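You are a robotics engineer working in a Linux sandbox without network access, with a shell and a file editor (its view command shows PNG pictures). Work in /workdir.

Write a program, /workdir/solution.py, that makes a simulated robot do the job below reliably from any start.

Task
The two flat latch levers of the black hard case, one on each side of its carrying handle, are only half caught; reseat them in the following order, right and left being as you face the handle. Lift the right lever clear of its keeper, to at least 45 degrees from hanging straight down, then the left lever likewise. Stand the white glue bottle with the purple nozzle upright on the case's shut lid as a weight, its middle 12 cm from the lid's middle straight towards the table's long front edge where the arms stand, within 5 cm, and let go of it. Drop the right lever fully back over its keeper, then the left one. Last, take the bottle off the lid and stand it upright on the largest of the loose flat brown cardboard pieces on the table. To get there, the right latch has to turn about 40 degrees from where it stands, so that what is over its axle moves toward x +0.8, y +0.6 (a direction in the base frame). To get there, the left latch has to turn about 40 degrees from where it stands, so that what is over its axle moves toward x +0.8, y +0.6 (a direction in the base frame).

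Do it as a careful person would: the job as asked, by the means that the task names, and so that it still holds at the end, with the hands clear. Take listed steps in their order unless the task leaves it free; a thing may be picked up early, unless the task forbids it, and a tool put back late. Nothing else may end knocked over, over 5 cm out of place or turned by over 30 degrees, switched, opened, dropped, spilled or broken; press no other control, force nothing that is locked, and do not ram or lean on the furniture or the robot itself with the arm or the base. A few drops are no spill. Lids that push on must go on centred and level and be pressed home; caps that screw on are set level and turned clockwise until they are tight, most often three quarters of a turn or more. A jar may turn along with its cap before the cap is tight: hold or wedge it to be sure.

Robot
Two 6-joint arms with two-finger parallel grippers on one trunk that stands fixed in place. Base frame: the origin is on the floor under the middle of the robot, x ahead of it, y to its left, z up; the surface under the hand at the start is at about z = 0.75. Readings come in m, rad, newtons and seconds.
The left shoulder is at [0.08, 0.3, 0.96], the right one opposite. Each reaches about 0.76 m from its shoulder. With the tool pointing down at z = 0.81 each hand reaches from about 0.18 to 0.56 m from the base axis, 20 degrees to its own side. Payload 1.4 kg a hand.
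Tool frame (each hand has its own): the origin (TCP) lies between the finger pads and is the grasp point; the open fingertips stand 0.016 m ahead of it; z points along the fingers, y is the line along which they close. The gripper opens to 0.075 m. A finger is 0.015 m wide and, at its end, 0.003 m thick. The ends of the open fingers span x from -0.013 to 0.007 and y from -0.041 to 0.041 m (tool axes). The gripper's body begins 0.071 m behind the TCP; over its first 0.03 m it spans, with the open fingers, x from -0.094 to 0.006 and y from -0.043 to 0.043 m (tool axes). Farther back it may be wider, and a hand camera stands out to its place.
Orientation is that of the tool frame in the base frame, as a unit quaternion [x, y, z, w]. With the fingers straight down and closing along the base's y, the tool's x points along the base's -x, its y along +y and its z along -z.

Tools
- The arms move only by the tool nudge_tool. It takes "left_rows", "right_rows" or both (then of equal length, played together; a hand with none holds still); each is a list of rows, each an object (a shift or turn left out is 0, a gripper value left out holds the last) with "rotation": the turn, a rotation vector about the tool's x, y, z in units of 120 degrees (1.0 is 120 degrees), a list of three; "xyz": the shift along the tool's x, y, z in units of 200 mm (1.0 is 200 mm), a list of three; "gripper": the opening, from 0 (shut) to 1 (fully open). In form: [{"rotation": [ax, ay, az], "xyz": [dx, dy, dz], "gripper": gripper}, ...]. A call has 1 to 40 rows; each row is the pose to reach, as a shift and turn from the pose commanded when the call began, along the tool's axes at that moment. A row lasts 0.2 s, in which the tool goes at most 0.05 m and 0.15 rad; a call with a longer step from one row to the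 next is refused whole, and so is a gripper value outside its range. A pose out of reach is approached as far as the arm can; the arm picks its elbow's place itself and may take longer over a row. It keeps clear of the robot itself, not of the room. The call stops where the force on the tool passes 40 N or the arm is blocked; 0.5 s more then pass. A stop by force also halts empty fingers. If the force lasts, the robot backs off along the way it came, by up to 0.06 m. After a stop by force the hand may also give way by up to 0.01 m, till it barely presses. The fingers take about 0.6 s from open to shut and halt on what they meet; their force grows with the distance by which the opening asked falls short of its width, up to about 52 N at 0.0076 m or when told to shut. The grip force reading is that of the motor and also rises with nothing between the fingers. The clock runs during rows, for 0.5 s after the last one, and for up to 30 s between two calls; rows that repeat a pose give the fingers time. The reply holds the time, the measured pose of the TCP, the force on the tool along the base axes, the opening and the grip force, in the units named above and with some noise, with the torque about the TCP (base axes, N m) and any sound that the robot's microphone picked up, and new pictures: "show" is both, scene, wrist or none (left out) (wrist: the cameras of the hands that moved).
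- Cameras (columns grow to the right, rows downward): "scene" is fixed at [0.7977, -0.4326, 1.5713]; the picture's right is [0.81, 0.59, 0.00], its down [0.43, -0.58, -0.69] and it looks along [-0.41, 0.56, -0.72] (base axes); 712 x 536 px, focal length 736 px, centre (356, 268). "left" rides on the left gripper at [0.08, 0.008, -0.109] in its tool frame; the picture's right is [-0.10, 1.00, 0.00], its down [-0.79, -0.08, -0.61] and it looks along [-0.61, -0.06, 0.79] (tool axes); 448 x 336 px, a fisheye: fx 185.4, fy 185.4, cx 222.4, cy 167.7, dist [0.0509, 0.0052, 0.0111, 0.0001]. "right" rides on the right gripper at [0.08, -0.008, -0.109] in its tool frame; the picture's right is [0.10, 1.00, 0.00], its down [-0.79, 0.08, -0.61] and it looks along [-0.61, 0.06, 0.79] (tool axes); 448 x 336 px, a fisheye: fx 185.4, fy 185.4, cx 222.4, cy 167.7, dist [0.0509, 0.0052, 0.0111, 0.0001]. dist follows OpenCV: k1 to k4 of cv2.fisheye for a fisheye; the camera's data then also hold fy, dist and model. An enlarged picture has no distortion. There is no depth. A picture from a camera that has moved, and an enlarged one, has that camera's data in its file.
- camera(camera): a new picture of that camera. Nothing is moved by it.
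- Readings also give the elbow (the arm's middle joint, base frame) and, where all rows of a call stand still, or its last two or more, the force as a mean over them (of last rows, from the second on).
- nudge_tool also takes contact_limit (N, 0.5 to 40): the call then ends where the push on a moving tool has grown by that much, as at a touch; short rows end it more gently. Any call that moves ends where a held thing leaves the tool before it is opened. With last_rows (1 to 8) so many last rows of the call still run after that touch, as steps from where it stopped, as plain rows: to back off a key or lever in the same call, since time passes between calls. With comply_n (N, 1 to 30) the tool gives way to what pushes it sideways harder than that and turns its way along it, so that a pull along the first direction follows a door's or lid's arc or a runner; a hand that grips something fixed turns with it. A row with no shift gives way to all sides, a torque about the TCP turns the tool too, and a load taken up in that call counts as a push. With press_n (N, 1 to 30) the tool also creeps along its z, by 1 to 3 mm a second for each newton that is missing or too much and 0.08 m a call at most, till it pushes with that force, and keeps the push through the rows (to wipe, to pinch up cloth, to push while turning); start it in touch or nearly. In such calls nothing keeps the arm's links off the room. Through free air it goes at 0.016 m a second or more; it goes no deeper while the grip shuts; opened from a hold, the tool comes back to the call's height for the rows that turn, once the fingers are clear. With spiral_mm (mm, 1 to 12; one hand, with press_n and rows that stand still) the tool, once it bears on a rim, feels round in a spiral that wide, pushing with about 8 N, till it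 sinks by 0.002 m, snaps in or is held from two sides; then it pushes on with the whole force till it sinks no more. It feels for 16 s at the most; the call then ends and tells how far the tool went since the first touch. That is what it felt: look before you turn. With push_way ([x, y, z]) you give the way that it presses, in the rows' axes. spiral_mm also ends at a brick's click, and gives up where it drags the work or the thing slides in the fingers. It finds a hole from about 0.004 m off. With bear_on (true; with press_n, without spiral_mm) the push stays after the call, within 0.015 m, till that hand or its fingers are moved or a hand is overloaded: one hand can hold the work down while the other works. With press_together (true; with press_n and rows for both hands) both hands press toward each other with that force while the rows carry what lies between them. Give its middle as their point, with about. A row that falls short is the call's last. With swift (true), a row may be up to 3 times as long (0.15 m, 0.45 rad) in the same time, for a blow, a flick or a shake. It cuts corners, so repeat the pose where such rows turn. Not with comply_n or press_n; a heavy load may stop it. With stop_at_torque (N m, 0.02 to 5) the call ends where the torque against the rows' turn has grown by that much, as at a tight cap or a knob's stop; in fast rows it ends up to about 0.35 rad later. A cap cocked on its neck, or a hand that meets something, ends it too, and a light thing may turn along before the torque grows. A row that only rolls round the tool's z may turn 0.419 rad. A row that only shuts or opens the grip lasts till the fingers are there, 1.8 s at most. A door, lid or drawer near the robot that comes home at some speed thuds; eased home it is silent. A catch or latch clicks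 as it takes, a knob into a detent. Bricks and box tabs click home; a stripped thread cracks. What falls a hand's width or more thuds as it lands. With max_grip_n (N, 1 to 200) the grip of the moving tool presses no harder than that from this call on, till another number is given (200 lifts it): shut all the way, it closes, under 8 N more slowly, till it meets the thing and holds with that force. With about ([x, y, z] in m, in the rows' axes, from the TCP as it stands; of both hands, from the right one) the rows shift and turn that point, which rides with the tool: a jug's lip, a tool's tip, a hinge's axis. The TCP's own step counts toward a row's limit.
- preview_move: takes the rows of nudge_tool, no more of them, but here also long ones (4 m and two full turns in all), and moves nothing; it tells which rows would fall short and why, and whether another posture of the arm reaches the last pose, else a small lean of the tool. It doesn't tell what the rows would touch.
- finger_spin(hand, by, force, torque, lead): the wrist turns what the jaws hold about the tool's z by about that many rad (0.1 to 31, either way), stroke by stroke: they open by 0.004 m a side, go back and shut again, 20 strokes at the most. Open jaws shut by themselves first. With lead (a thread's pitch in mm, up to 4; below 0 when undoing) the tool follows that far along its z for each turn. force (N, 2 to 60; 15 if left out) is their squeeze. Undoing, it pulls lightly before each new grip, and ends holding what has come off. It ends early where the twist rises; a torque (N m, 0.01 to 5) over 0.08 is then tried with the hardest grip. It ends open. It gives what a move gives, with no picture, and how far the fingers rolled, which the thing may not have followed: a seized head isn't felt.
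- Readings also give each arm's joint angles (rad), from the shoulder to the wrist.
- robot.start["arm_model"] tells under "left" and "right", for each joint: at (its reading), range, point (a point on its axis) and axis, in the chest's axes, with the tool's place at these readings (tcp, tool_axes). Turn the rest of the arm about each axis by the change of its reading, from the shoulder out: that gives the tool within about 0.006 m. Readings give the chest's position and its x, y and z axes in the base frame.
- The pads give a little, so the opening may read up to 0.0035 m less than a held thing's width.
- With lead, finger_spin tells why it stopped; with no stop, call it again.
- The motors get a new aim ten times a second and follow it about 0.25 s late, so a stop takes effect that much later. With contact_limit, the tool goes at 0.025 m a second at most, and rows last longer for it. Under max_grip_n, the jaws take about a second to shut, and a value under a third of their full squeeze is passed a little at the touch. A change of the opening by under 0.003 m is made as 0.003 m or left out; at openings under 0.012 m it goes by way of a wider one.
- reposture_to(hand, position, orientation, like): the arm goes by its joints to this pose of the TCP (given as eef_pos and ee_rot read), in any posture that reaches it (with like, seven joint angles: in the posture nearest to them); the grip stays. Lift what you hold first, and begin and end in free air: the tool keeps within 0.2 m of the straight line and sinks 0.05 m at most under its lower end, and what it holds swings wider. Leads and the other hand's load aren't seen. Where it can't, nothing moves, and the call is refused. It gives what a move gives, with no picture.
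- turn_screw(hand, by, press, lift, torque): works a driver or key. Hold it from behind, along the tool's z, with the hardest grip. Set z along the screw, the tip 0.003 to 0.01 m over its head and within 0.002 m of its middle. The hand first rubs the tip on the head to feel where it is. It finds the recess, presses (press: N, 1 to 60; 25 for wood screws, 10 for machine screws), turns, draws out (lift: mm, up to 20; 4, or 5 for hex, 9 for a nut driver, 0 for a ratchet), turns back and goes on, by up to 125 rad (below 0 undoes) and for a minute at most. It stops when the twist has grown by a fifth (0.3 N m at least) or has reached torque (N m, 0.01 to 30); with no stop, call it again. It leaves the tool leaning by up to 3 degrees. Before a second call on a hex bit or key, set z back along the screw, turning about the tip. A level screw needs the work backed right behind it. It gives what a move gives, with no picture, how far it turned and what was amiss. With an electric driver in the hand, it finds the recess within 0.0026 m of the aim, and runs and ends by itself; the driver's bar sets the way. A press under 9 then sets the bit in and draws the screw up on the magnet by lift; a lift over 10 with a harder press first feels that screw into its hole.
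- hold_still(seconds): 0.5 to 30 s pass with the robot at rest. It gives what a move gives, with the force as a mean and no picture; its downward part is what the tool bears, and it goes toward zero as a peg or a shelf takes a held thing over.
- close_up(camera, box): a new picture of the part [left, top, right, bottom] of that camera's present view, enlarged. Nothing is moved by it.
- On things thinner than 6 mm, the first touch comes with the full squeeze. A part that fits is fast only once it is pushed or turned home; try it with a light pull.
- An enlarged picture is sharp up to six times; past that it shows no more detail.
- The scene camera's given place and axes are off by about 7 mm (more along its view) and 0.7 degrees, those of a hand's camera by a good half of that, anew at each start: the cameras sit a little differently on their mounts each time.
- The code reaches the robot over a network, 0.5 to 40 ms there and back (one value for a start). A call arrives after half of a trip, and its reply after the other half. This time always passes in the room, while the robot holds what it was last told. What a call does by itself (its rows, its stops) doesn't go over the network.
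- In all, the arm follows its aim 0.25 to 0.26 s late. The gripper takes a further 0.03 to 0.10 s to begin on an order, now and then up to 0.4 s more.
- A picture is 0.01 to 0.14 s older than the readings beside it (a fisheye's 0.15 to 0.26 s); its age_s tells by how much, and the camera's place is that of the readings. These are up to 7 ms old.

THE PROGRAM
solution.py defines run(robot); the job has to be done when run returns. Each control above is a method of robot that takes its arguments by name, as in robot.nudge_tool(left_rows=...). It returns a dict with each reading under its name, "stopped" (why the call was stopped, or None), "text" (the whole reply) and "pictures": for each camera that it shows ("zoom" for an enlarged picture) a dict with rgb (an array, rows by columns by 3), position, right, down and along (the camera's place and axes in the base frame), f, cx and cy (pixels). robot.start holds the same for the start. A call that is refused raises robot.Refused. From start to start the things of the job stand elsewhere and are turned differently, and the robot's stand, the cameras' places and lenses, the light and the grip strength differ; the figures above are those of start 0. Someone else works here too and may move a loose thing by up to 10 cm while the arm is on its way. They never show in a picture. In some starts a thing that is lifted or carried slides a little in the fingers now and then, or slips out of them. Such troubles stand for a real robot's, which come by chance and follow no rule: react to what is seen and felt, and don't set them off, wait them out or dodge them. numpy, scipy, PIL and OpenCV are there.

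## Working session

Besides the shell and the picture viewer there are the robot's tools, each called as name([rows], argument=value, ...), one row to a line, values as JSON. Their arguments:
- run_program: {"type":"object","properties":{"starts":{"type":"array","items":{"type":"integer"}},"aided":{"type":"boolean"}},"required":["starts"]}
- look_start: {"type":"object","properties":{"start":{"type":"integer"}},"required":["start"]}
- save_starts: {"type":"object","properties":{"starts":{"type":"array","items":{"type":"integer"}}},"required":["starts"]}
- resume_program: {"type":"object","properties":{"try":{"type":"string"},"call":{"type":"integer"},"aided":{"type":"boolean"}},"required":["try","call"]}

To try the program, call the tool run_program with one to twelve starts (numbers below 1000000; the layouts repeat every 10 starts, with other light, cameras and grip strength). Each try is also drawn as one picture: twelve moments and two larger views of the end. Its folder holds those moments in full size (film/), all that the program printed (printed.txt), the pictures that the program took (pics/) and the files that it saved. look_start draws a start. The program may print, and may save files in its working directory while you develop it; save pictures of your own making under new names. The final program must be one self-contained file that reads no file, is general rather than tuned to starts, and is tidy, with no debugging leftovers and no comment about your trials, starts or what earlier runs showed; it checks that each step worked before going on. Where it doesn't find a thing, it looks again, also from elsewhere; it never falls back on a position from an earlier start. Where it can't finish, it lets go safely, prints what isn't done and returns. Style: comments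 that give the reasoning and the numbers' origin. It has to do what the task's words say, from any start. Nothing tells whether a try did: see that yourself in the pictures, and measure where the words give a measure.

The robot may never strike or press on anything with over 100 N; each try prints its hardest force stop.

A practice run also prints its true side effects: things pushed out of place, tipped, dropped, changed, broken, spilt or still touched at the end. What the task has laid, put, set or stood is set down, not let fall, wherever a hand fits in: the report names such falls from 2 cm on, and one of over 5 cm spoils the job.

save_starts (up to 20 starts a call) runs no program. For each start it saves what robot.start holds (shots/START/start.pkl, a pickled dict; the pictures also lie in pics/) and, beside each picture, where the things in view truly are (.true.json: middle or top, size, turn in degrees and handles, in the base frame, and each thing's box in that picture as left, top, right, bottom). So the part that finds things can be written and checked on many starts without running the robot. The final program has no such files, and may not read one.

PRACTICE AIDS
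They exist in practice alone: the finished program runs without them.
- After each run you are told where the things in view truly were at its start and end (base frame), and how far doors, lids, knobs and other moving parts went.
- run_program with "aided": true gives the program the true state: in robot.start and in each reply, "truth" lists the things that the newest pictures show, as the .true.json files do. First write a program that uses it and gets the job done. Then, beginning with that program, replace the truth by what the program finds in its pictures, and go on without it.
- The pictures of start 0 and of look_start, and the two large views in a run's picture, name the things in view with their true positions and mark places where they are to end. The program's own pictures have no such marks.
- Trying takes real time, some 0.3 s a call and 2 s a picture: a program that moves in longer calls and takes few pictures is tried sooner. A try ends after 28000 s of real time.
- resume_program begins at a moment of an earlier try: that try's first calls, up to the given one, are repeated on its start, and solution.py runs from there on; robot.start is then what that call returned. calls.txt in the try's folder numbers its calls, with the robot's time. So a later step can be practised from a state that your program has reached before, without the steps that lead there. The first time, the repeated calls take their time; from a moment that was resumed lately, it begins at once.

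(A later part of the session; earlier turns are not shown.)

```bash
cd /workdir; cat src/e_job.py
```

```text
# ---------------------------------------------------------------- the job

# The task has a lever's top move toward x +0.8, y +0.6 as it opens, which is into the case.
INTO_CASE = bearing([0.8, 0.6])
RAISED = 45  # the least angle that the task asks of a lifted lever
# Points of the tool: where the pads pinch a lever, and the middle of the shut fingertips.
PAD = np.array([-0.002, 0, 0.012])
NOSE = np.array([-0.002, 0, 0.016])
# Where the pads stand to look at a lever, from the foot of its axle: safe when the case's place
# is still 3 cm off, and near enough to keep the camera's stalk short of the bottle.
FIRST_LOOK = np.array([-0.085, 0, 0.125])
LOOK = np.array([-0.07, 0, 0.12])
# The bottle is taken 75 mm up, a little over its centre of mass and 24 mm under its shoulders,
# and 6 mm past the TCP, where the pads are broader. The hand stands off from there to look.
GRIP_HEIGHT, GRIP_DEPTH, STAND_OFF = 0.075, 0.006, 0.095
CRUISE = TABLE + 0.25  # an empty hand and its camera pass over all that stands on the table
ROOM = 0.03  # kept between an arm and anything it passes


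class Job:
    def __init__(self, robot):
        self.robot = robot
        self.arms = {side: Arm(robot, side) for side in ("right", "left")}
        self.case = self.bottle = self.sheet = self.scene = None
        self.into_case = INTO_CASE
        self.sighted = False  # whether a hand's camera has confirmed the case's front

    # -- the scene camera

    def scene_view(self, box=None):
        if box is None:
            view = View(self.robot.camera(camera="scene")["pictures"]["scene"])
        else:
            view = View(self.robot.close_up(camera="scene", box=box)["pictures"]["zoom"])
        covered = np.zeros((view.h, view.w), np.uint8)
        for arm in self.arms.values():
            for centre, radius in zip(*arm.balls(arm.angles(), arm.width())):
                if view.pose.local(centre)[2] > 0.1:
                    x, y = np.clip(view.project(centre), -1e4, 1e4)
                    size = (radius + 0.008) * view.pixels_per_metre(centre)
                    cv2.circle(covered, (int(x), int(y)), int(size), 1, -1)
        view.hidden = covered > 0
        return view

    def survey(self):
        """Look at everything again, since loose things may have been moved.

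        What the robot itself hides stays where it was last seen; what is in view but not
        found counts as lost.
        """
        view = self.scene = self.scene_view()
        if self.case is None:
            self.case = find_case(view, self.into_case)
        held = [arm.pose() @ arm.load for arm in self.arms.values() if arm.load]
        if self.case and not held:
            self.bottle = self.find_bottle(view)
        bottle = held[0] if held else self.bottle
        if bottle:
            view.hidden |= grown(view.cover(bottle.at(np.vstack(BOTTLE_PARTS))), 4)
        case = find_case(view, self.into_case)
        # The hands are corrected to the case as first seen, so small differences are left alone.
        if case and (self.case is None or norm(case.p - self.case.p) > 0.025):
            self.case = case
        sheet = find_sheet(view)
        if sheet or not (self.sheet and self.mostly_hidden(view, self.sheet.p, 0.05)):
            self.sheet = sheet

    @staticmethod
    def mostly_hidden(view, point, radius):
        ring = point + radius * np.array([yawed(a)[:, 0] for a in range(0, 360, 45)] + [0 * UP])
        return sample(view.hidden.astype(np.float32), view.project(ring), 1.0).mean() > 0.3

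    def surface_under(self, point):
        x, y, _ = self.case.local(point)
        if 0.007 < x < 0.336 and abs(y) < 0.177:
            return LID_TOP
        if self.sheet and (np.abs(self.sheet.local(point)[:2]) < SHEET).all():
            return SHEET_TOP
        return TABLE

    def find_bottle(self, view):
        """The bottle, standing or lying on the table or the lid, or None."""
        spots, known = purple_spots(view), self.bottle
        if known:
            near = 0.005 * view.pixels_per_metre(known.p)
            if upright(known) and any(norm(px - view.project(known.at(CAP))) < near for px in spots):
                return known
        best = (0, None)
        for px in spots:
            guesses = []
            for level in (TABLE, LID_TOP):
                guesses += [guess for guess in standing_under(view.on_level(px, level + CAP[2]))
                            + lying_behind(view.on_level(px, level + BOTTLE_THICKNESS / 2))
                            if abs(self.surface_under(guess.at([0, 0, 0.06])) - level) < 0.01]
            if guesses:
                box = view.box(guesses[0].at(CAP), 0.19)
                fit = BottleView(view.part(box, 460 / (box[2] - box[0]))).best_of(guesses)
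                best = max(best, fit, key=lambda fit: fit[0])
            if best[0] > 0.85:
                break
        if best[0] > 0.6:
            # The plain picture leaves its turn some 10 degrees open; a close-up tells it to 3.
            bottle = best[1]
            close = self.scene_view(view.box(bottle.at([0, 0, 0.088]), 0.11))
            close = BottleView(close.part([0, 0, close.w, close.h], 0.5))
            guesses = standing_under(bottle.at(CAP)) if upright(bottle) else [bottle]
            quality, bottle = close.best_of(guesses)
            if quality > 0.7:
                return self.on_its_foot(bottle, view) if upright(bottle) else bottle
        return known if known and self.mostly_hidden(view, known.at(CAP), 0.015) else None

    def on_its_foot(self, bottle, view):
        """The camera judges distance poorly, so the bottle is put on its surface along the ray."""
        foot = self.surface_under(bottle.p)
        cap = view.on_level(view.project(bottle.at(CAP)), foot + CAP[2])
        return Pose(cap - CAP, yawed(bearing(bottle.R[:, 0])))

    def need(self, name):
        """The case, bottle or sheet; if it is not known, it is sought again with the arms away."""
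        for _ in range(2):
            if getattr(self, name) is None and not any(arm.load for arm in self.arms.values()):
                for arm in self.arms.values():
                    self.park(arm)
                self.survey()
        if getattr(self, name) is None:
            raise Setback(f"the {name} is not to be seen")
        return getattr(self, name)

    # -- keeping clear

    def room_to_bottle(self, arm, q, bottle):
        centres, radii = arm.balls(q)
        apart = np.linalg.norm(centres[:, None] - bottle.at(BOTTLE_BALLS[:, :3]), axis=2)
        return (apart - radii[:, None] - BOTTLE_BALLS[:, 3]).min()

    def room_to_case(self, centres, radii):
        if self.case is None:
            return 1.0
        local = self.case.local(centres)
        return min((np.linalg.norm(local - np.clip(local, *box), axis=1) - radii).min()
                   for box in CASE_BOXES)

    def room(self, arm, q, mind_bottle=True):
        """The least distance of the arm and its load from the table, the case and the bottle."""
        centres, radii = arm.balls(q)
        rooms = [(centres[:, 2] - radii).min() - TABLE, self.room_to_case(centres, radii)]
        if arm.load:
            load = arm.corrected(arm.joints.forward(q)[0]) @ arm.load
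            rooms.append(self.room_to_case(load.at(BOTTLE_BALLS[:, :3]), BOTTLE_BALLS[:, 3]))
        elif self.bottle and mind_bottle:
            rooms.append(self.room_to_bottle(arm, q, self.bottle))
        return min(rooms)

    def travel(self, arm, goal):
        """Up, round the shoulder and down to a pose, no higher than it takes to keep clear."""
        start, shoulder = arm.pose(), arm.joints.points[0]
        ends = [(bearing(p.p - shoulder), norm((p.p - shoulder)[:2])) for p in (start, goal)]
        (a0, r0), (a1, r1) = ends
        R0 = yawed(-a0) @ start.R
        swing = turn_vector(yawed(-a1) @ goal.R @ R0.T)
        lowest = max(start.p[2], goal.p[2], 0 if arm.load else CRUISE)
        ways = []
        for rise, inward in ((0, 0), (0.04, 0), (0.08, 0), (0.08, 0.08), (0.14, 0), (0.14, 0.08), (0.2, 0.1)):
            top, poses = lowest + rise, []
            for t in np.linspace(0, 1, 31)[1:]:
                s = ease((t - 0.2) / 0.6)
                around = yawed(a0 + (a1 - a0) * s)
                p = shoulder + around[:, 0] * (r0 + (r1 - r0) * s - inward * np.sin(np.pi * s))
                p[2] = top - (top - start.p[2]) * (1 - ease(t / 0.3)) - (top - goal.p[2]) * ease(t / 0.3 - 7 / 3)
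                poses.append(Pose(p, around @ turn(swing * s) @ R0))
            path = arm.path(poses)
            rooms = [self.room(arm, q) for q in path]
            short = min(ROOM, rooms[0] - 0.003, rooms[-1] - 0.003) - min(rooms)
            ways.append((short, path))
            if short <= 0:
                break
        short, path = min(ways, key=lambda way: way[0])
        if short > 0.015:
            raise Setback(f"the {arm.side} arm has no clear way")
        # Even steps with a soft start and stop, of about 30 mm or 0.09 rad; less with a load.
        path = np.array([arm.angles()] + path)
        places = np.array([arm.joints.forward(q)[0].p for q in path])
        steps = np.maximum(np.linalg.norm(np.diff(places, axis=0), axis=1) / 0.03,
                           np.abs(np.diff(path, axis=0)).max(1) / 0.09)
        run = np.r_[0, np.cumsum(steps + 1e-6)]
        marks = run[-1] * ease(np.linspace(0, 1, int(run[-1] * (1.6 if arm.load else 1.1)) + 3)[1:])
        arm.follow(np.column_stack([np.interp(marks, run, column) for column in path.T]))

    def park(self, arm):
        if norm(arm.reading().p - arm.rest.p) > 0.03:
            self.travel(arm, arm.corrected(arm.rest))
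        if not arm.aim_known:
            arm.anchor(arm.rest)

    def other(self, arm):
        return self.arms["left" if arm.side == "right" else "right"]

    # -- the levers

    def lever_hand(self, arm, y):
        """For a place on the case's front, the function that puts a point of the tool there.

        The hand faces the front squarely and dips as far as its reach allows, up to 30 degrees,
        which lifts the wrist and the camera off the table.
        """
        case = self.need("case")
        for pitch in range(30, 5, -3):
            R = case.R @ tool_axes(0, pitch)

            def hand(place, point=PAD, R=R):
                return Pose(case.at(np.asarray(place) + [0, y, 0]) - R @ point, R)

            if arm.reaches(hand([0.005, 0, 0.095])) is not None:
                return hand
        raise Setback(f"the case is out of the {arm.side} arm's reach")

    def lever_postures(self, arm):
        hand = self.lever_hand(arm, LEVER_Y[arm.side])
        places = (LOOK + [0, 0, 0.06], LOOK, (-0.04, 0, 0.095), (-0.02, 0, 0.095), (0, 0, 0.15))
        return [arm.solve(hand(place))[0] for place in places]

    def bottle_in_way(self, arm):
        return self.bottle and min(self.room_to_bottle(arm, q, self.bottle)
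                                   for q in self.lever_postures(arm)) < 0.02

    def sight_case(self, arm, y, reach=0.018, twist=0.06):
        """Correct the hand by its view of the case's front; gives that view, aligned to the case."""
        front = CaseFront(arm.look(WIDE))
        fits = []
        for seed in range(4):
            fits.append(front.fit(self.case, y, reach * (1 + seed / 3), twist, seed))
            if fits[-1][1] > 0.6:
                break
        seen, quality = max(fits, key=lambda fit: fit[1])
        if quality < 0.48:
            raise Setback(f"the {arm.side} hand does not make out the case's front")
        arm.correct(self.case, seen)
        return front.lever_angle(seen, y)

    def meet_case(self):
        """Make sure by a hand's camera which side has the handle, and learn the scene camera's error."""
        self.need("case")
        options = []
        for side, y in (("left", 0.1163), ("left", 0.05), ("right", -0.1163), ("left", 0.16)):
            arm = self.arms[side]
            hand = self.lever_hand(arm, y)
            room = self.room(arm, arm.solve(hand(FIRST_LOOK))[0])
            options.append((min(room, 0.05), -len(options), arm, y, hand))
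        _, _, arm, y, hand = max(options)
        self.park(self.other(arm))
        self.travel(arm, hand(FIRST_LOOK))
        self.sight_case(arm, y, 0.022)
        self.other(arm).shift = arm.shift.copy()
        self.sighted = True

    def face_lever(self, arm):
        """Bring the open hand before its lever; gives the placing function and the lever's angle."""
        y = LEVER_Y[arm.side]
        self.park(self.other(arm))
        self.survey()
        for _ in range(3):
            self.need("bottle")
            if self.bottle_in_way(arm):
                self.clear_way()
                self.park(self.other(arm))
            hand = self.lever_hand(arm, y)
            case = self.case
            self.travel(arm, hand([LOOK[0], 0, CRUISE - TABLE]))
            self.survey()
            if self.case is case and self.bottle and not self.bottle_in_way(arm):
                arm.line(hand(LOOK))
                return hand, self.sight_case(arm, y)
        raise Setback(f"the way to the {arm.side} lever is not clear")

    def lift_lever(self, side):
        arm, y = self.arms[side], LEVER_Y[side]
        hand, angle = self.face_lever(arm)

        def grip(angle):
            # 8 mm from the lever's tip, in the middle of its thickness
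            return on_lever(angle, 0.039, 0.0054)

        for attempt in range(3):
            # A front view tells small angles poorly. There the keeper holds the lever, and if
            # the pads find nothing, it must hang deeper.
            angle = angle if 30 < angle < RAISED + 5 else HALF_CAUGHT - 5 * attempt
            # 50 mm leaves 11 mm on each side of the lever and passes outside the ribs beside it.
            arm.settle(hand(grip(angle) - [0.018, 0, 0]), width=0.05)
            self.sight_case(arm, y, 0.005, 0.02)
            arm.settle(hand(grip(angle)), tries=2, step=0.006)
            # A light pinch lets the lever turn between the pads.
            felt = None
            if abs(arm.jaws(0, 6) - LEVER_WIDTH) < 0.004:
                felt = self.raise_pinched(arm, angle, grip)
            arm.line(arm.pose())
            arm.jaws(0.045)
            arm.line(hand(LOOK))
            arm.jaws(OPEN)
            angle = self.sight_case(arm, y, 0.008, 0.03)
            if felt and min(felt, angle) >= RAISED + 3:
                return
        raise Setback(f"the {side} lever did not come up")

    def raise_pinched(self, arm, angle, grip):
        """Take the pinched lever along its arc to about 60 degrees; gives the angle felt."""
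        begin, C = arm.pose(), self.case.R
        axle = begin.p - C @ (grip(angle) - AXLE_HEIGHT * UP)
        for force in (2, 3, 4, 5, 6):
            angles = np.linspace(angle, min(angle + 22, 63), 5)[1:]
            poses = [Pose(axle + C @ (grip(a) - AXLE_HEIGHT * UP), begin.R) for a in angles]
            arm.follow(arm.path(poses), [force * C @ unit(grip(a + 1) - grip(a - 1)) for a in angles])
            if abs(arm.width() - LEVER_WIDTH) > 0.004:
                return None
            x, _, z = C.T @ (arm.pose().p - axle)
            angle = bearing([-z, -x]) - bearing([0.039, 0.0054])
            if angle > 56:
                break
        return angle

    def shut_lever(self, side):
        arm, y = self.arms[side], LEVER_Y[side]
        hand, _ = self.face_lever(arm)
        C = self.case.R

        def nose(place):
            return hand(place, NOSE)

        arm.clicked = False
        arm.jaws(0, 20)
        # Over the raised lever, then down along the arc of its face, 36 mm from the axle.
        arm.line(nose([-0.06, 0, 0.15]))
        arm.settle(nose([-0.034, 0, 0.142]), tries=2)
        arm.follow(arm.path([nose(on_lever(a, 0.036, 0.009)) for a in np.linspace(75, 10, 12)]))
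        home = nose(on_lever(0, 0.036, 0.010))
        arm.line(home, push=C @ [2, 0, -1])
        # While the lid stands a hair open, the lever stops on its keeper at 7 degrees, and a
        # harder push on its face only slides the case. A press on its top end lowers the lid
        # and tips the lever home.
        for x in (-0.002, -0.005, 0.001, -0.008):
            if arm.clicked:
                break
            arm.follow(arm.path([nose([-0.028, 0, z]) for z in (0.1, 0.115, 0.13, 0.145, 0.152)]))
            arm.settle(nose([x, 0, 0.152]), tries=2, step=0.01)
            for force in (4, 6, 9):
                if not arm.clicked:
                    arm.line(nose([x, 0, 0.141]), push=-force * UP)
            arm.line(nose([x, 0, 0.156]))
            arm.follow(arm.path([nose([-0.028, 0, z]) for z in (0.152, 0.135, 0.115, 0.096)]))
            arm.line(home, step=0.008, push=C @ [3, 0, -1])
        arm.line(hand(LOOK))
        arm.jaws(OPEN)
        if self.sight_case(arm, y, 0.008, 0.03) > 24 or not arm.clicked:
            raise Setback(f"the {side} lever did not click home")

    # -- the bottle

    def grasp_poses(self, bottle, off, pitch):
        R = tool_axes(bearing(bottle.R[:, 0]) + off, pitch)
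        grasp = Pose(bottle.p + GRIP_HEIGHT * UP + GRIP_DEPTH * unit(R[:, 2] * [1, 1, 0]), R)
        return grasp, grasp.ahead(-STAND_OFF)

    def posture_cost(self, arm, poses):
        """How awkward it is to take these poses in turn, or None if that cannot be done."""
        q, cost = None, 0
        for pose in poses:
            q = arm.reaches(pose, q)
            room = -1 if q is None else self.room(arm, q, mind_bottle=False)
            if room < 0.012:
                return None
            cost = max(cost, 0.5 * abs(q[5] - np.pi / 2) + 40 * max(0, ROOM - room)
                       + 2 * max(0, 0.35 - arm.joints.slack(q)))
        return cost

    def plan_grasp(self, arm, bottle):
        """The grasp across the bottle's narrow side and its stand-off pose, or None.

        Up to 30 degrees askew the oval still fits between the pads. A dip of 30 degrees keeps the
        camera off the table and the gripper's body off the nozzle, and reaches the lid.
        """
        options = []
        for off in (0, 10, -10, 20, -20, 30, -30):
            for end in (0, 180):
                for pitch in (30, 22):
                    poses = self.grasp_poses(bottle, end + off, pitch)
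                    cost = self.posture_cost(arm, poses)
                    if cost is not None:
                        options.append((cost + (off / 25) ** 2 + 0.04 * (30 - pitch), poses))
                        break
        return min(options, key=lambda option: option[0])[1] if options else None

    def sight_bottle(self, arm, box, reach):
        view = BottleView(arm.look(box))
        quality, seen = view.fit(self.bottle, (reach, reach, 0.008, 0.05, 0.05, 0.1))
        quality, seen = max((quality, seen), view.fit(seen, (0.006, 0.006, 0.004, 0.02, 0.02, 0.1)),
                            key=lambda fit: fit[0])
        if quality < 0.65:
            raise Setback("the hand does not see the bottle where it was")
        # Seen from its narrow side the bottle's turn hardly shows, so only its lean is used.
        arm.correct(self.bottle, Pose(seen.p, onto(UP, seen.R[:, 2]) @ self.bottle.R))

    def take_bottle(self, arm):
        self.park(self.other(arm))
        for _ in range(4):
            bottle = self.need("bottle")
            poses = self.plan_grasp(arm, bottle)
            if poses is None:
                raise Setback(f"the {arm.side} hand has no grasp on the bottle")
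            grasp, stand_off = poses
            self.travel(arm, Pose(np.r_[stand_off.p[:2], max(CRUISE, stand_off.p[2])], grasp.R))
            self.survey()
            if self.bottle and norm(self.bottle.p - bottle.p) < 0.012:
                break
        else:
            raise Setback("the bottle does not stay in its place")
        arm.line(stand_off)
        self.sight_bottle(arm, WIDE, 0.018)
        arm.line(grasp.ahead(-0.055), step=0.012)
        self.sight_bottle(arm, None, 0.006)
        arm.settle(grasp, tries=2, step=0.012)
        # Askew, the pads stop at up to 52 mm.
        if not 0.036 < arm.jaws(0, 30) < 0.056:
            raise Setback("the fingers did not close on the bottle")
        arm.load = arm.pose().inverse() @ self.bottle
        arm.line(arm.pose().moved(0.03 * UP), step=0.008)
        self.check_load(arm)

    def check_load(self, arm):
        if arm.width() < 0.02:
            raise Setback("the bottle slipped out of the fingers")

    def plan_put(self, arm, foot, suits=lambda bottle: True):
        """The hand's pose that stands the held bottle on `foot`, turned as suits the arm best."""
        options = []
        for yaw in range(0, 360, 10):
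            hand = Pose(foot, yawed(yaw)) @ arm.load.inverse()
            if abs((bearing(hand.R[:, 2]) - bearing(foot - arm.joints.points[0]) + 180) % 360 - 180) < 90:
                load, arm.load = arm.load, None
                cost = self.posture_cost(arm, (hand.moved(0.04 * UP), hand, hand.ahead(-STAND_OFF)))
                arm.load = load
                if cost is not None:
                    options.append((cost, hand))
        for _, hand in sorted(options, key=lambda option: option[0]):
            if suits(hand @ arm.load):
                return hand
        raise Setback(f"the {arm.side} hand cannot stand the bottle there")

    def put_bottle(self, arm, target, suits=lambda bottle: True):
        """Stand the held bottle on the place that target() gives, asked anew on arrival."""
        for _ in range(3):
            foot = target()
            hand = self.plan_put(arm, foot, suits)
            self.travel(arm, hand.moved(0.04 * UP))
            self.check_load(arm)
            self.survey()
            if norm(target() - foot) < 0.015:
                break
        # The hand's lean changes with the arm's posture, and the bottle may have shifted in it.
        held = arm.pose() @ arm.load
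        close = self.scene_view(self.scene.box(held.at([0, 0, 0.088]), 0.12))
        close.hidden[:] = False
        quality, seen = BottleView(close.part([0, 0, close.w, close.h], 0.5)).fit(
            held, (0.01, 0.01, 0.006, 0.06, 0.06, 0.15))
        if quality > 0.75:
            level = onto(seen.R[:, 2], UP)
            hand = Pose(foot + level @ (arm.pose().p - seen.p), level @ arm.pose().R)
            arm.load = arm.pose().inverse() @ seen
            arm.line(hand.moved(0.025 * UP), step=0.008)
        self.set_down(arm, hand)

    def set_down(self, arm, hand):
        """Lower the bottle until its surface bears it, let go and draw the hand back."""
        arm.line(hand.moved(-0.002 * UP), step=0.005)
        for depth in (0.006, 0.014, 0.022, 0.03, 0.04):
            before = arm.pose().p[2]
            arm.line(hand.moved(-depth * UP), step=0.004, push=0 * UP)
            if before - arm.pose().p[2] < 0.003:
                break
        self.check_load(arm)
        arm.line(arm.pose(), push=0 * UP)
        stood = arm.pose() @ arm.load
        self.bottle = Pose(np.r_[stood.p[:2], self.surface_under(stood.p)], yawed(bearing(stood.R[:, 0])))
        arm.load = None
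        arm.jaws(OPEN)
        arm.line(arm.pose().ahead(-STAND_OFF), step=0.012)

    def free_spot(self):
        """The nearest bare place of the table where the bottle is out of both hands' way."""
        view = self.scene
        rgb = view.colours()
        bare = (warmth(rgb) > 0.45) | (rgb[..., 0] > 245)
        bare |= grown(view.cover(self.bottle.at(np.vstack(BOTTLE_PARTS))), 4)
        postures = [(arm, q) for arm in self.arms.values() for q in self.lever_postures(arm)]
        disc = np.array([r * yawed(a)[:, 0] for a in range(0, 360, 20) for r in (0.015, 0.03, 0.045)])
        spots = [np.array([x, y, TABLE]) for x in np.arange(0.26, 0.6, 0.015)
                 for y in np.arange(-0.3, 0.4, 0.015)]
        for spot in sorted(spots, key=lambda spot: norm(spot - self.bottle.p)):
            stands = [Pose(spot, yawed(yaw)) for yaw in (0, 90)]
            if (sample(bare.astype(np.float32), view.project(spot + disc)).mean() > 0.95
                    and not (self.sheet and (np.abs(self.sheet.local(spot)[:2]) < SHEET + 0.045).all())
                    and self.room_to_case(spot[None], 0) > 0.12
                    and norm(spot[:2] - self.arms["left"].joints.points[0][:2]) < 0.6
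                    and all(self.room_to_bottle(arm, q, stand) > 0.045
                            for arm, q in postures for stand in stands)):
                return spot
        raise Setback("there is no free place for the bottle")

    def clear_way(self):
        """Stand the bottle where it is in no hand's way and the left hand can take it."""
        if self.bottle.p[2] > SHEET_TOP + 0.05:
            return self.stand_on_lid(tolerance=0)
        left = self.arms["left"]
        arm = left if self.plan_grasp(left, self.bottle) else self.arms["right"]
        spot = self.free_spot()
        self.take_bottle(arm)
        self.put_bottle(arm, lambda: spot, lambda bottle: arm is left or self.plan_grasp(left, bottle))
        self.park(arm)
        self.survey()

    def stand_bottle(self, target, stands_well):
        arm = self.arms["left"]
        self.park(self.other(arm))
        self.survey()
        for _ in range(3):
            target()
            if not upright(self.need("bottle")):
                raise Setback("the bottle has fallen over")
            if not self.plan_grasp(arm, self.bottle):
                self.clear_way()
            self.take_bottle(arm)
            self.put_bottle(arm, target)
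            self.park(arm)
            self.bottle = None
            if upright(self.need("bottle")) and stands_well(self.bottle.p):
                return
        raise Setback("the bottle does not stand where it should")

    def stand_on_lid(self, tolerance=0.03):
        def target():
            # The arms stand at the table's front edge and face it, so that way is the base's -x.
            return np.r_[self.need("case").at(LID_MIDDLE)[:2] - [0.12, 0], LID_TOP]

        self.stand_bottle(target, lambda foot: norm(foot - target()) < 0.03)

    def stand_on_sheet(self):
        def stands_well(foot):
            return foot[2] < LID_TOP - 0.05 and (np.abs(self.need("sheet").local(foot)[:2]) < SHEET - 0.03).all()

        self.stand_bottle(lambda: self.need("sheet").p, stands_well)

    # -- the whole

    def get_ready(self):
        """Calibrate the hands' cameras, take the arms out of the scene camera's view and look."""
        for arm in self.arms.values():
            found = arm.find_mount()
            arm.anchor(arm.rest)
            if not (found or arm.find_mount()):
                print(f"The {arm.side} camera's place could not be checked; the given one is used.")
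        self.survey()

    def withdraw(self):
        """After a setback: let go safely, draw both hands back and look afresh."""
        for arm in self.arms.values():
            if norm(arm.reading().p - arm.rest.p) < 0.03:
                continue
            if arm.load and arm.width() > 0.02:
                held = arm.pose() @ arm.load
                self.set_down(arm, arm.pose().moved((self.surface_under(held.p) - held.p[2]) * UP))
            else:
                arm.load = None
                arm.line(arm.pose().ahead(-0.05) if arm.width() < 0.02 else arm.pose())
                arm.jaws(OPEN)
                arm.line(arm.pose().ahead(-0.04))
            self.bottle = None
            self.survey()
            self.park(arm)
        self.survey()

    def do(self):
        steps = [
            ("get the arms ready", self.get_ready),
            ("find the case's front", self.meet_case),
            ("lift the right lever", lambda: self.lift_lever("right")),
            ("lift the left lever", lambda: self.lift_lever("left")),
            ("stand the bottle on the lid", self.stand_on_lid),
            ("drop the right lever", lambda: self.shut_lever("right")),
            ("drop the left lever", lambda: self.shut_lever("left")),
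            ("stand the bottle on the cardboard", self.stand_on_sheet)]
        for number, (name, step) in enumerate(steps):
            for _ in range(4):
                try:
                    step()
                    break
                except (Setback, self.robot.Refused) as why:
                    print(f"Setback in '{name}': {why}")
                    try:
                        self.withdraw()
                    except (Setback, self.robot.Refused) as why:
                        print(f"Setback while drawing back: {why}")
            else:
                print("Not done: " + "; ".join(name for name, _ in steps[number:]))
                return
        print("The job is done.")


def run(robot):
    Job(robot).do()
```

```bash
cd /workdir; cat src/a_geometry.py src/b_pictures.py
```

```text
"""Reseat the two latches of the hard case, with the glue bottle as a weight on its lid.

The scene camera finds the case, the bottle and the cardboard sheet. It is off by up to 3 cm
and the hands by some millimetres and degrees, so before every touch the hand's own camera
sights the thing again and the hand's reading is corrected until both agree.

Each lever is pinched by its side edges and raised along its arc, and later stroked shut with
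the closed fingertips. The left hand carries the bottle, as only it reaches the lid's middle.
Lengths are in metres and angles in degrees, except in tables marked as millimetres.
"""
import cv2
import numpy as np
from scipy.spatial.transform import Rotation

MM = 1e-3
UP = np.array([0.0, 0.0, 1.0])
TABLE = 0.75  # height of the table top, as the task gives it


class Setback(Exception):
    """A step did not go as it should; it can be tried again from a safe pose."""


# ---------------------------------------------------------------- geometry

def norm(v):
    return float(np.linalg.norm(v))


def unit(v):
    return np.asarray(v, float) / norm(v)


def turn(vector):
    """Rotation matrix of a rotation vector (rad)."""
    return cv2.Rodrigues(np.asarray(vector, float))[0]


def turn_vector(R):
    return Rotation.from_matrix(R).as_rotvec()


def yawed(degrees):
    return turn(UP * np.radians(degrees))


def bearing(v):
    return float(np.degrees(np.arctan2(v[1], v[0])))


def squared_up(M):
    """The rotation nearest to a matrix whose entries were rounded."""
    u, _, vt = np.linalg.svd(M)
    return u @ vt


def onto(a, b):
    """The shortest rotation that takes the unit vector a to b."""
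    axis = np.cross(a, b)
    return turn(axis / (norm(axis) + 1e-12) * np.arctan2(norm(axis), a @ b))


def tool_axes(heading, pitch):
    """Fingers pointing along `heading` and `pitch` below level, closing horizontally."""
    s, c = np.sin(np.radians(pitch)), np.cos(np.radians(pitch))
    return yawed(heading) @ np.array([[-s, 0, c], [0, 1, 0], [-c, 0, -s]])


def ease(t):
    t = np.clip(t, 0, 1)
    return t * t * (3 - 2 * t)


class Pose:
    """A frame: its origin p and its axes, the columns of R."""

    def __init__(self, p, R):
        self.p, self.R = np.asarray(p, float), R

    def at(self, local):
        return self.p + np.asarray(local, float) @ self.R.T

    def local(self, point):
        return (np.asarray(point, float) - self.p) @ self.R

    def moved(self, by):
        return Pose(self.p + by, self.R)

    def ahead(self, distance):
        return self.moved(self.R[:, 2] * distance)

    def inverse(self):
        return Pose(-self.p @ self.R, self.R.T)

    def __matmul__(self, other):
        return Pose(self.at(other.p), self.R @ other.R)

    def steps_to(self, goal, step, angle):
        """Poses on the straight way to `goal`, at most `step` and `angle` (rad) apart."""
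        w = turn_vector(goal.R @ self.R.T)
        n = int(np.ceil(max(1, norm(goal.p - self.p) / step, norm(w) / angle)))
        return [Pose(self.p + (goal.p - self.p) * k / n, turn(w * k / n) @ self.R)
                for k in range(1, n + 1)]


# ---------------------------------------------------------------- pictures

class View:
    """A picture with its camera; `hidden` marks the pixels that the robot itself covers."""

    def __init__(self, picture):
        self.rgb = picture["rgb"]
        self.h, self.w = self.rgb.shape[:2]
        axes = np.column_stack([picture["right"], picture["down"], picture["along"]])
        self.pose = Pose(picture["position"], squared_up(axes))
        self.f, self.centre = picture["f"], np.array([picture["cx"], picture["cy"]])
        self.dist = picture.get("dist")
        self.hidden = np.zeros((self.h, self.w), bool)

    def _stretch(self, angle):
        return np.polyval(np.r_[np.asarray(self.dist)[::-1], 1], angle * angle)

    def project(self, points):
        q = self.pose.local(points)
        if self.dist is None:
            return self.centre + self.f * q[..., :2] / np.maximum(q[..., 2:], 1e-3)
        r = np.linalg.norm(q[..., :2], axis=-1, keepdims=True) + 1e-9
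        angle = np.arctan2(r, q[..., 2:])
        return self.centre + self.f * q[..., :2] / r * angle * self._stretch(angle)

    def rays(self, pixels):
        d = (np.asarray(pixels, float) - self.centre) / self.f
        r = np.linalg.norm(d, axis=-1, keepdims=True) + 1e-9
        angle = np.arctan(r)
        if self.dist is not None:
            for _ in range(8):
                angle = r / self._stretch(angle)
        return np.concatenate([d / r * np.sin(angle), np.cos(angle)], -1) @ self.pose.R.T

    def on_level(self, pixels, z):
        """Where the rays of these pixels come down to the height z."""
        d = self.rays(pixels)
        return self.pose.p + d * (z - self.pose.p[2]) / np.minimum(d[..., 2:], -1e-3)

    def pixels_per_metre(self, point):
        return self.f / norm(point - self.pose.p)

    def cover(self, points, shrink=1):
        """Mask of the convex outline of these points."""
        mask = np.zeros((self.h // shrink, self.w // shrink), np.uint8)
        px = np.clip((self.project(points) + 0.5) / shrink - 0.5, -3000, 3000)
        cv2.fillConvexPoly(mask, cv2.convexHull((px * 16).astype(np.int32)), 1, cv2.LINE_8, 4)
        return mask

    def box(self, point, radius):
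        """The square of the picture that holds a ball round `point`, kept inside the picture."""
        half = min(radius * self.pixels_per_metre(point), self.h / 2)
        x, y = np.clip(self.project(point), half, [self.w - half, self.h - half])
        return [int(x - half), int(y - half), int(x + half), int(y + half)]

    def part(self, box, zoom):
        """A part of this picture, resampled by `zoom`."""
        left, top, right, bottom = box
        way = cv2.INTER_AREA if zoom < 1 else cv2.INTER_CUBIC
        part = View.__new__(View)
        part.rgb = cv2.resize(self.rgb[top:bottom, left:right], None, fx=zoom, fy=zoom,
                              interpolation=way)
        part.h, part.w = part.rgb.shape[:2]
        part.hidden = cv2.resize(self.hidden[top:bottom, left:right].astype(np.uint8),
                                 (part.w, part.h)) > 0
        part.pose, part.dist, part.f = self.pose, self.dist, self.f * zoom
        part.centre = (self.centre - [left, top] + 0.5) * zoom - 0.5
        return part

    def colours(self):
        return blur(self.rgb.astype(np.float32), 1)


def blur(image, sigma):
    return cv2.GaussianBlur(image, (0, 0), sigma)


def grown(mask, pixels):
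    return cv2.dilate(mask.astype(np.uint8), np.ones((2 * pixels + 1,) * 2, np.uint8)) > 0


def sample(image, pixels, outside=0.0):
    """Values of a one-channel image at an array of pixel positions."""
    pixels = np.asarray(pixels, np.float32)
    values = cv2.remap(image, pixels.reshape(-1, pixels.shape[-2], 2), None, cv2.INTER_LINEAR,
                       borderMode=cv2.BORDER_CONSTANT, borderValue=outside)
    return values.reshape(pixels.shape[:-1])


def warmth(rgb):
    """Red over blue, whatever the brightness: table above 0.5, cardboard 0.3, grey things 0."""
    return (rgb[..., 0] - rgb[..., 2]) / (rgb[..., 0] + rgb[..., 2] + 12)


def purpleness(rgb):
    """Both red and blue over green: about 0.1 on the bottle's cap, below 0 on the rest."""
    return (np.minimum(rgb[..., 0], rgb[..., 2]) - rgb[..., 1]) / (rgb.sum(-1) + 40)


class Edges:
    """Edge strength (0 to 1) in twelve directions, blurred to three levels from coarse to fine.

    Strength saturates a little above the picture's grain, so that the faint black-on-black
    edges of the case count about as much as its outline does.
    """
    DIRECTIONS = 12
    BLURS = (6, 2.5, 1)
    UNSEEN = 0.12  # about what a line scores by chance

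    def __init__(self, image, hidden, faint):
        self.h, self.w = image.shape[:2]
        smooth = blur(image, 0.8)
        gx, gy = cv2.Sobel(smooth, cv2.CV_32F, 1, 0) / 8, cv2.Sobel(smooth, cv2.CV_32F, 0, 1) / 8
        y, x = np.mgrid[-5:6, -5:6]
        maps = []
        for angle in np.arange(self.DIRECTIONS) * np.pi / self.DIRECTIONS:
            c, s = np.cos(angle), np.sin(angle)
            streak = np.exp(-(x * c + y * s) ** 2 / 0.4 - (y * c - x * s) ** 2 / 14)
            streak = (streak / streak.sum()).astype(np.float32)
            across = np.abs(cv2.filter2D(gx * c + gy * s, -1, streak))
            along = np.abs(cv2.filter2D(gy * c - gx * s, -1, streak))
            maps.append(np.maximum(np.atleast_3d(across - along).max(2), 0))
        maps = np.array(maps, np.float32)
        maps /= maps + np.float32(max(3 * np.median(maps.max(0)), faint))
        maps[:, hidden] = self.UNSEEN
        self.levels = [np.vstack([blur(m, sigma) for m in maps]) for sigma in self.BLURS]

    def along(self, pixels, tangents, level):
        """Strength at these pixels of edges that run along `tangents`."""
        normal = np.arctan2(tangents[..., 1], tangents[..., 0]) / np.pi + 0.5
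        sheet = np.round(normal * self.DIRECTIONS) % self.DIRECTIONS
        values = sample(self.levels[level], pixels + np.stack([0 * sheet, sheet * self.h], -1))
        inside = ((pixels >= 0) & (pixels <= [self.w - 1, self.h - 1])).all(-1)
        return np.where(inside, values, self.UNSEEN)


def evolve(score, spread, rounds, size, first, seed=0):
    """Differential evolution round zero: the best offset and its score.

    score(offsets, level) rates many offsets at once; `rounds` gives the number of
    generations for each level, coarse ones first.
    """
    rng = np.random.default_rng(seed)
    spread = np.asarray(spread, float)
    X = rng.normal(size=(first, len(spread))) * spread
    X[0] = 0
    for level, count in enumerate(rounds):
        S = score(X, level)
        keep = np.argsort(-S)[:size]
        X, S = X[keep], S[keep]
        for _ in range(count):
            a, b = rng.integers(size, size=(2, size))
            good = np.argsort(-S)[rng.integers(size // 5, size=size)]
            Y = (X + rng.uniform(0, 0.9, (size, 1)) * (X[good] - X)
                 + rng.uniform(0.2, 0.7, (size, 1)) * (X[a] - X[b])
                 + rng.normal(size=X.shape) * spread * 0.01)
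            T = score(Y, level)
            better = T > S
            X[better], S[better] = Y[better], T[better]
    return X[S.argmax()], S.max()


def displaced(offsets, points, about):
    """The points under each offset: a shift, then a rotation vector about the point `about`."""
    R = Rotation.from_rotvec(offsets[:, 3:]).as_matrix()
    return (points - about) @ R.transpose(0, 2, 1) + (about + offsets[:, :3])[:, None]


def displacement(offset, about):
    R = turn(offset[3:])
    return Pose(about + offset[:3] - R @ about, R)


def dotted(lines, step):
    """Points about `step` apart on lines given in millimetres: places, directions, line numbers."""
    places, directions, numbers = [], [], []
    for number, (a, b) in enumerate(np.array(lines, float) * MM):
        n = max(1, round(norm(b - a) / step))
        places += [a + (b - a) * (k + 0.5) / n for k in range(n)]
        directions += [unit(b - a)] * n
        numbers += [number] * n
    return np.array(places), np.array(directions), np.array(numbers)
```

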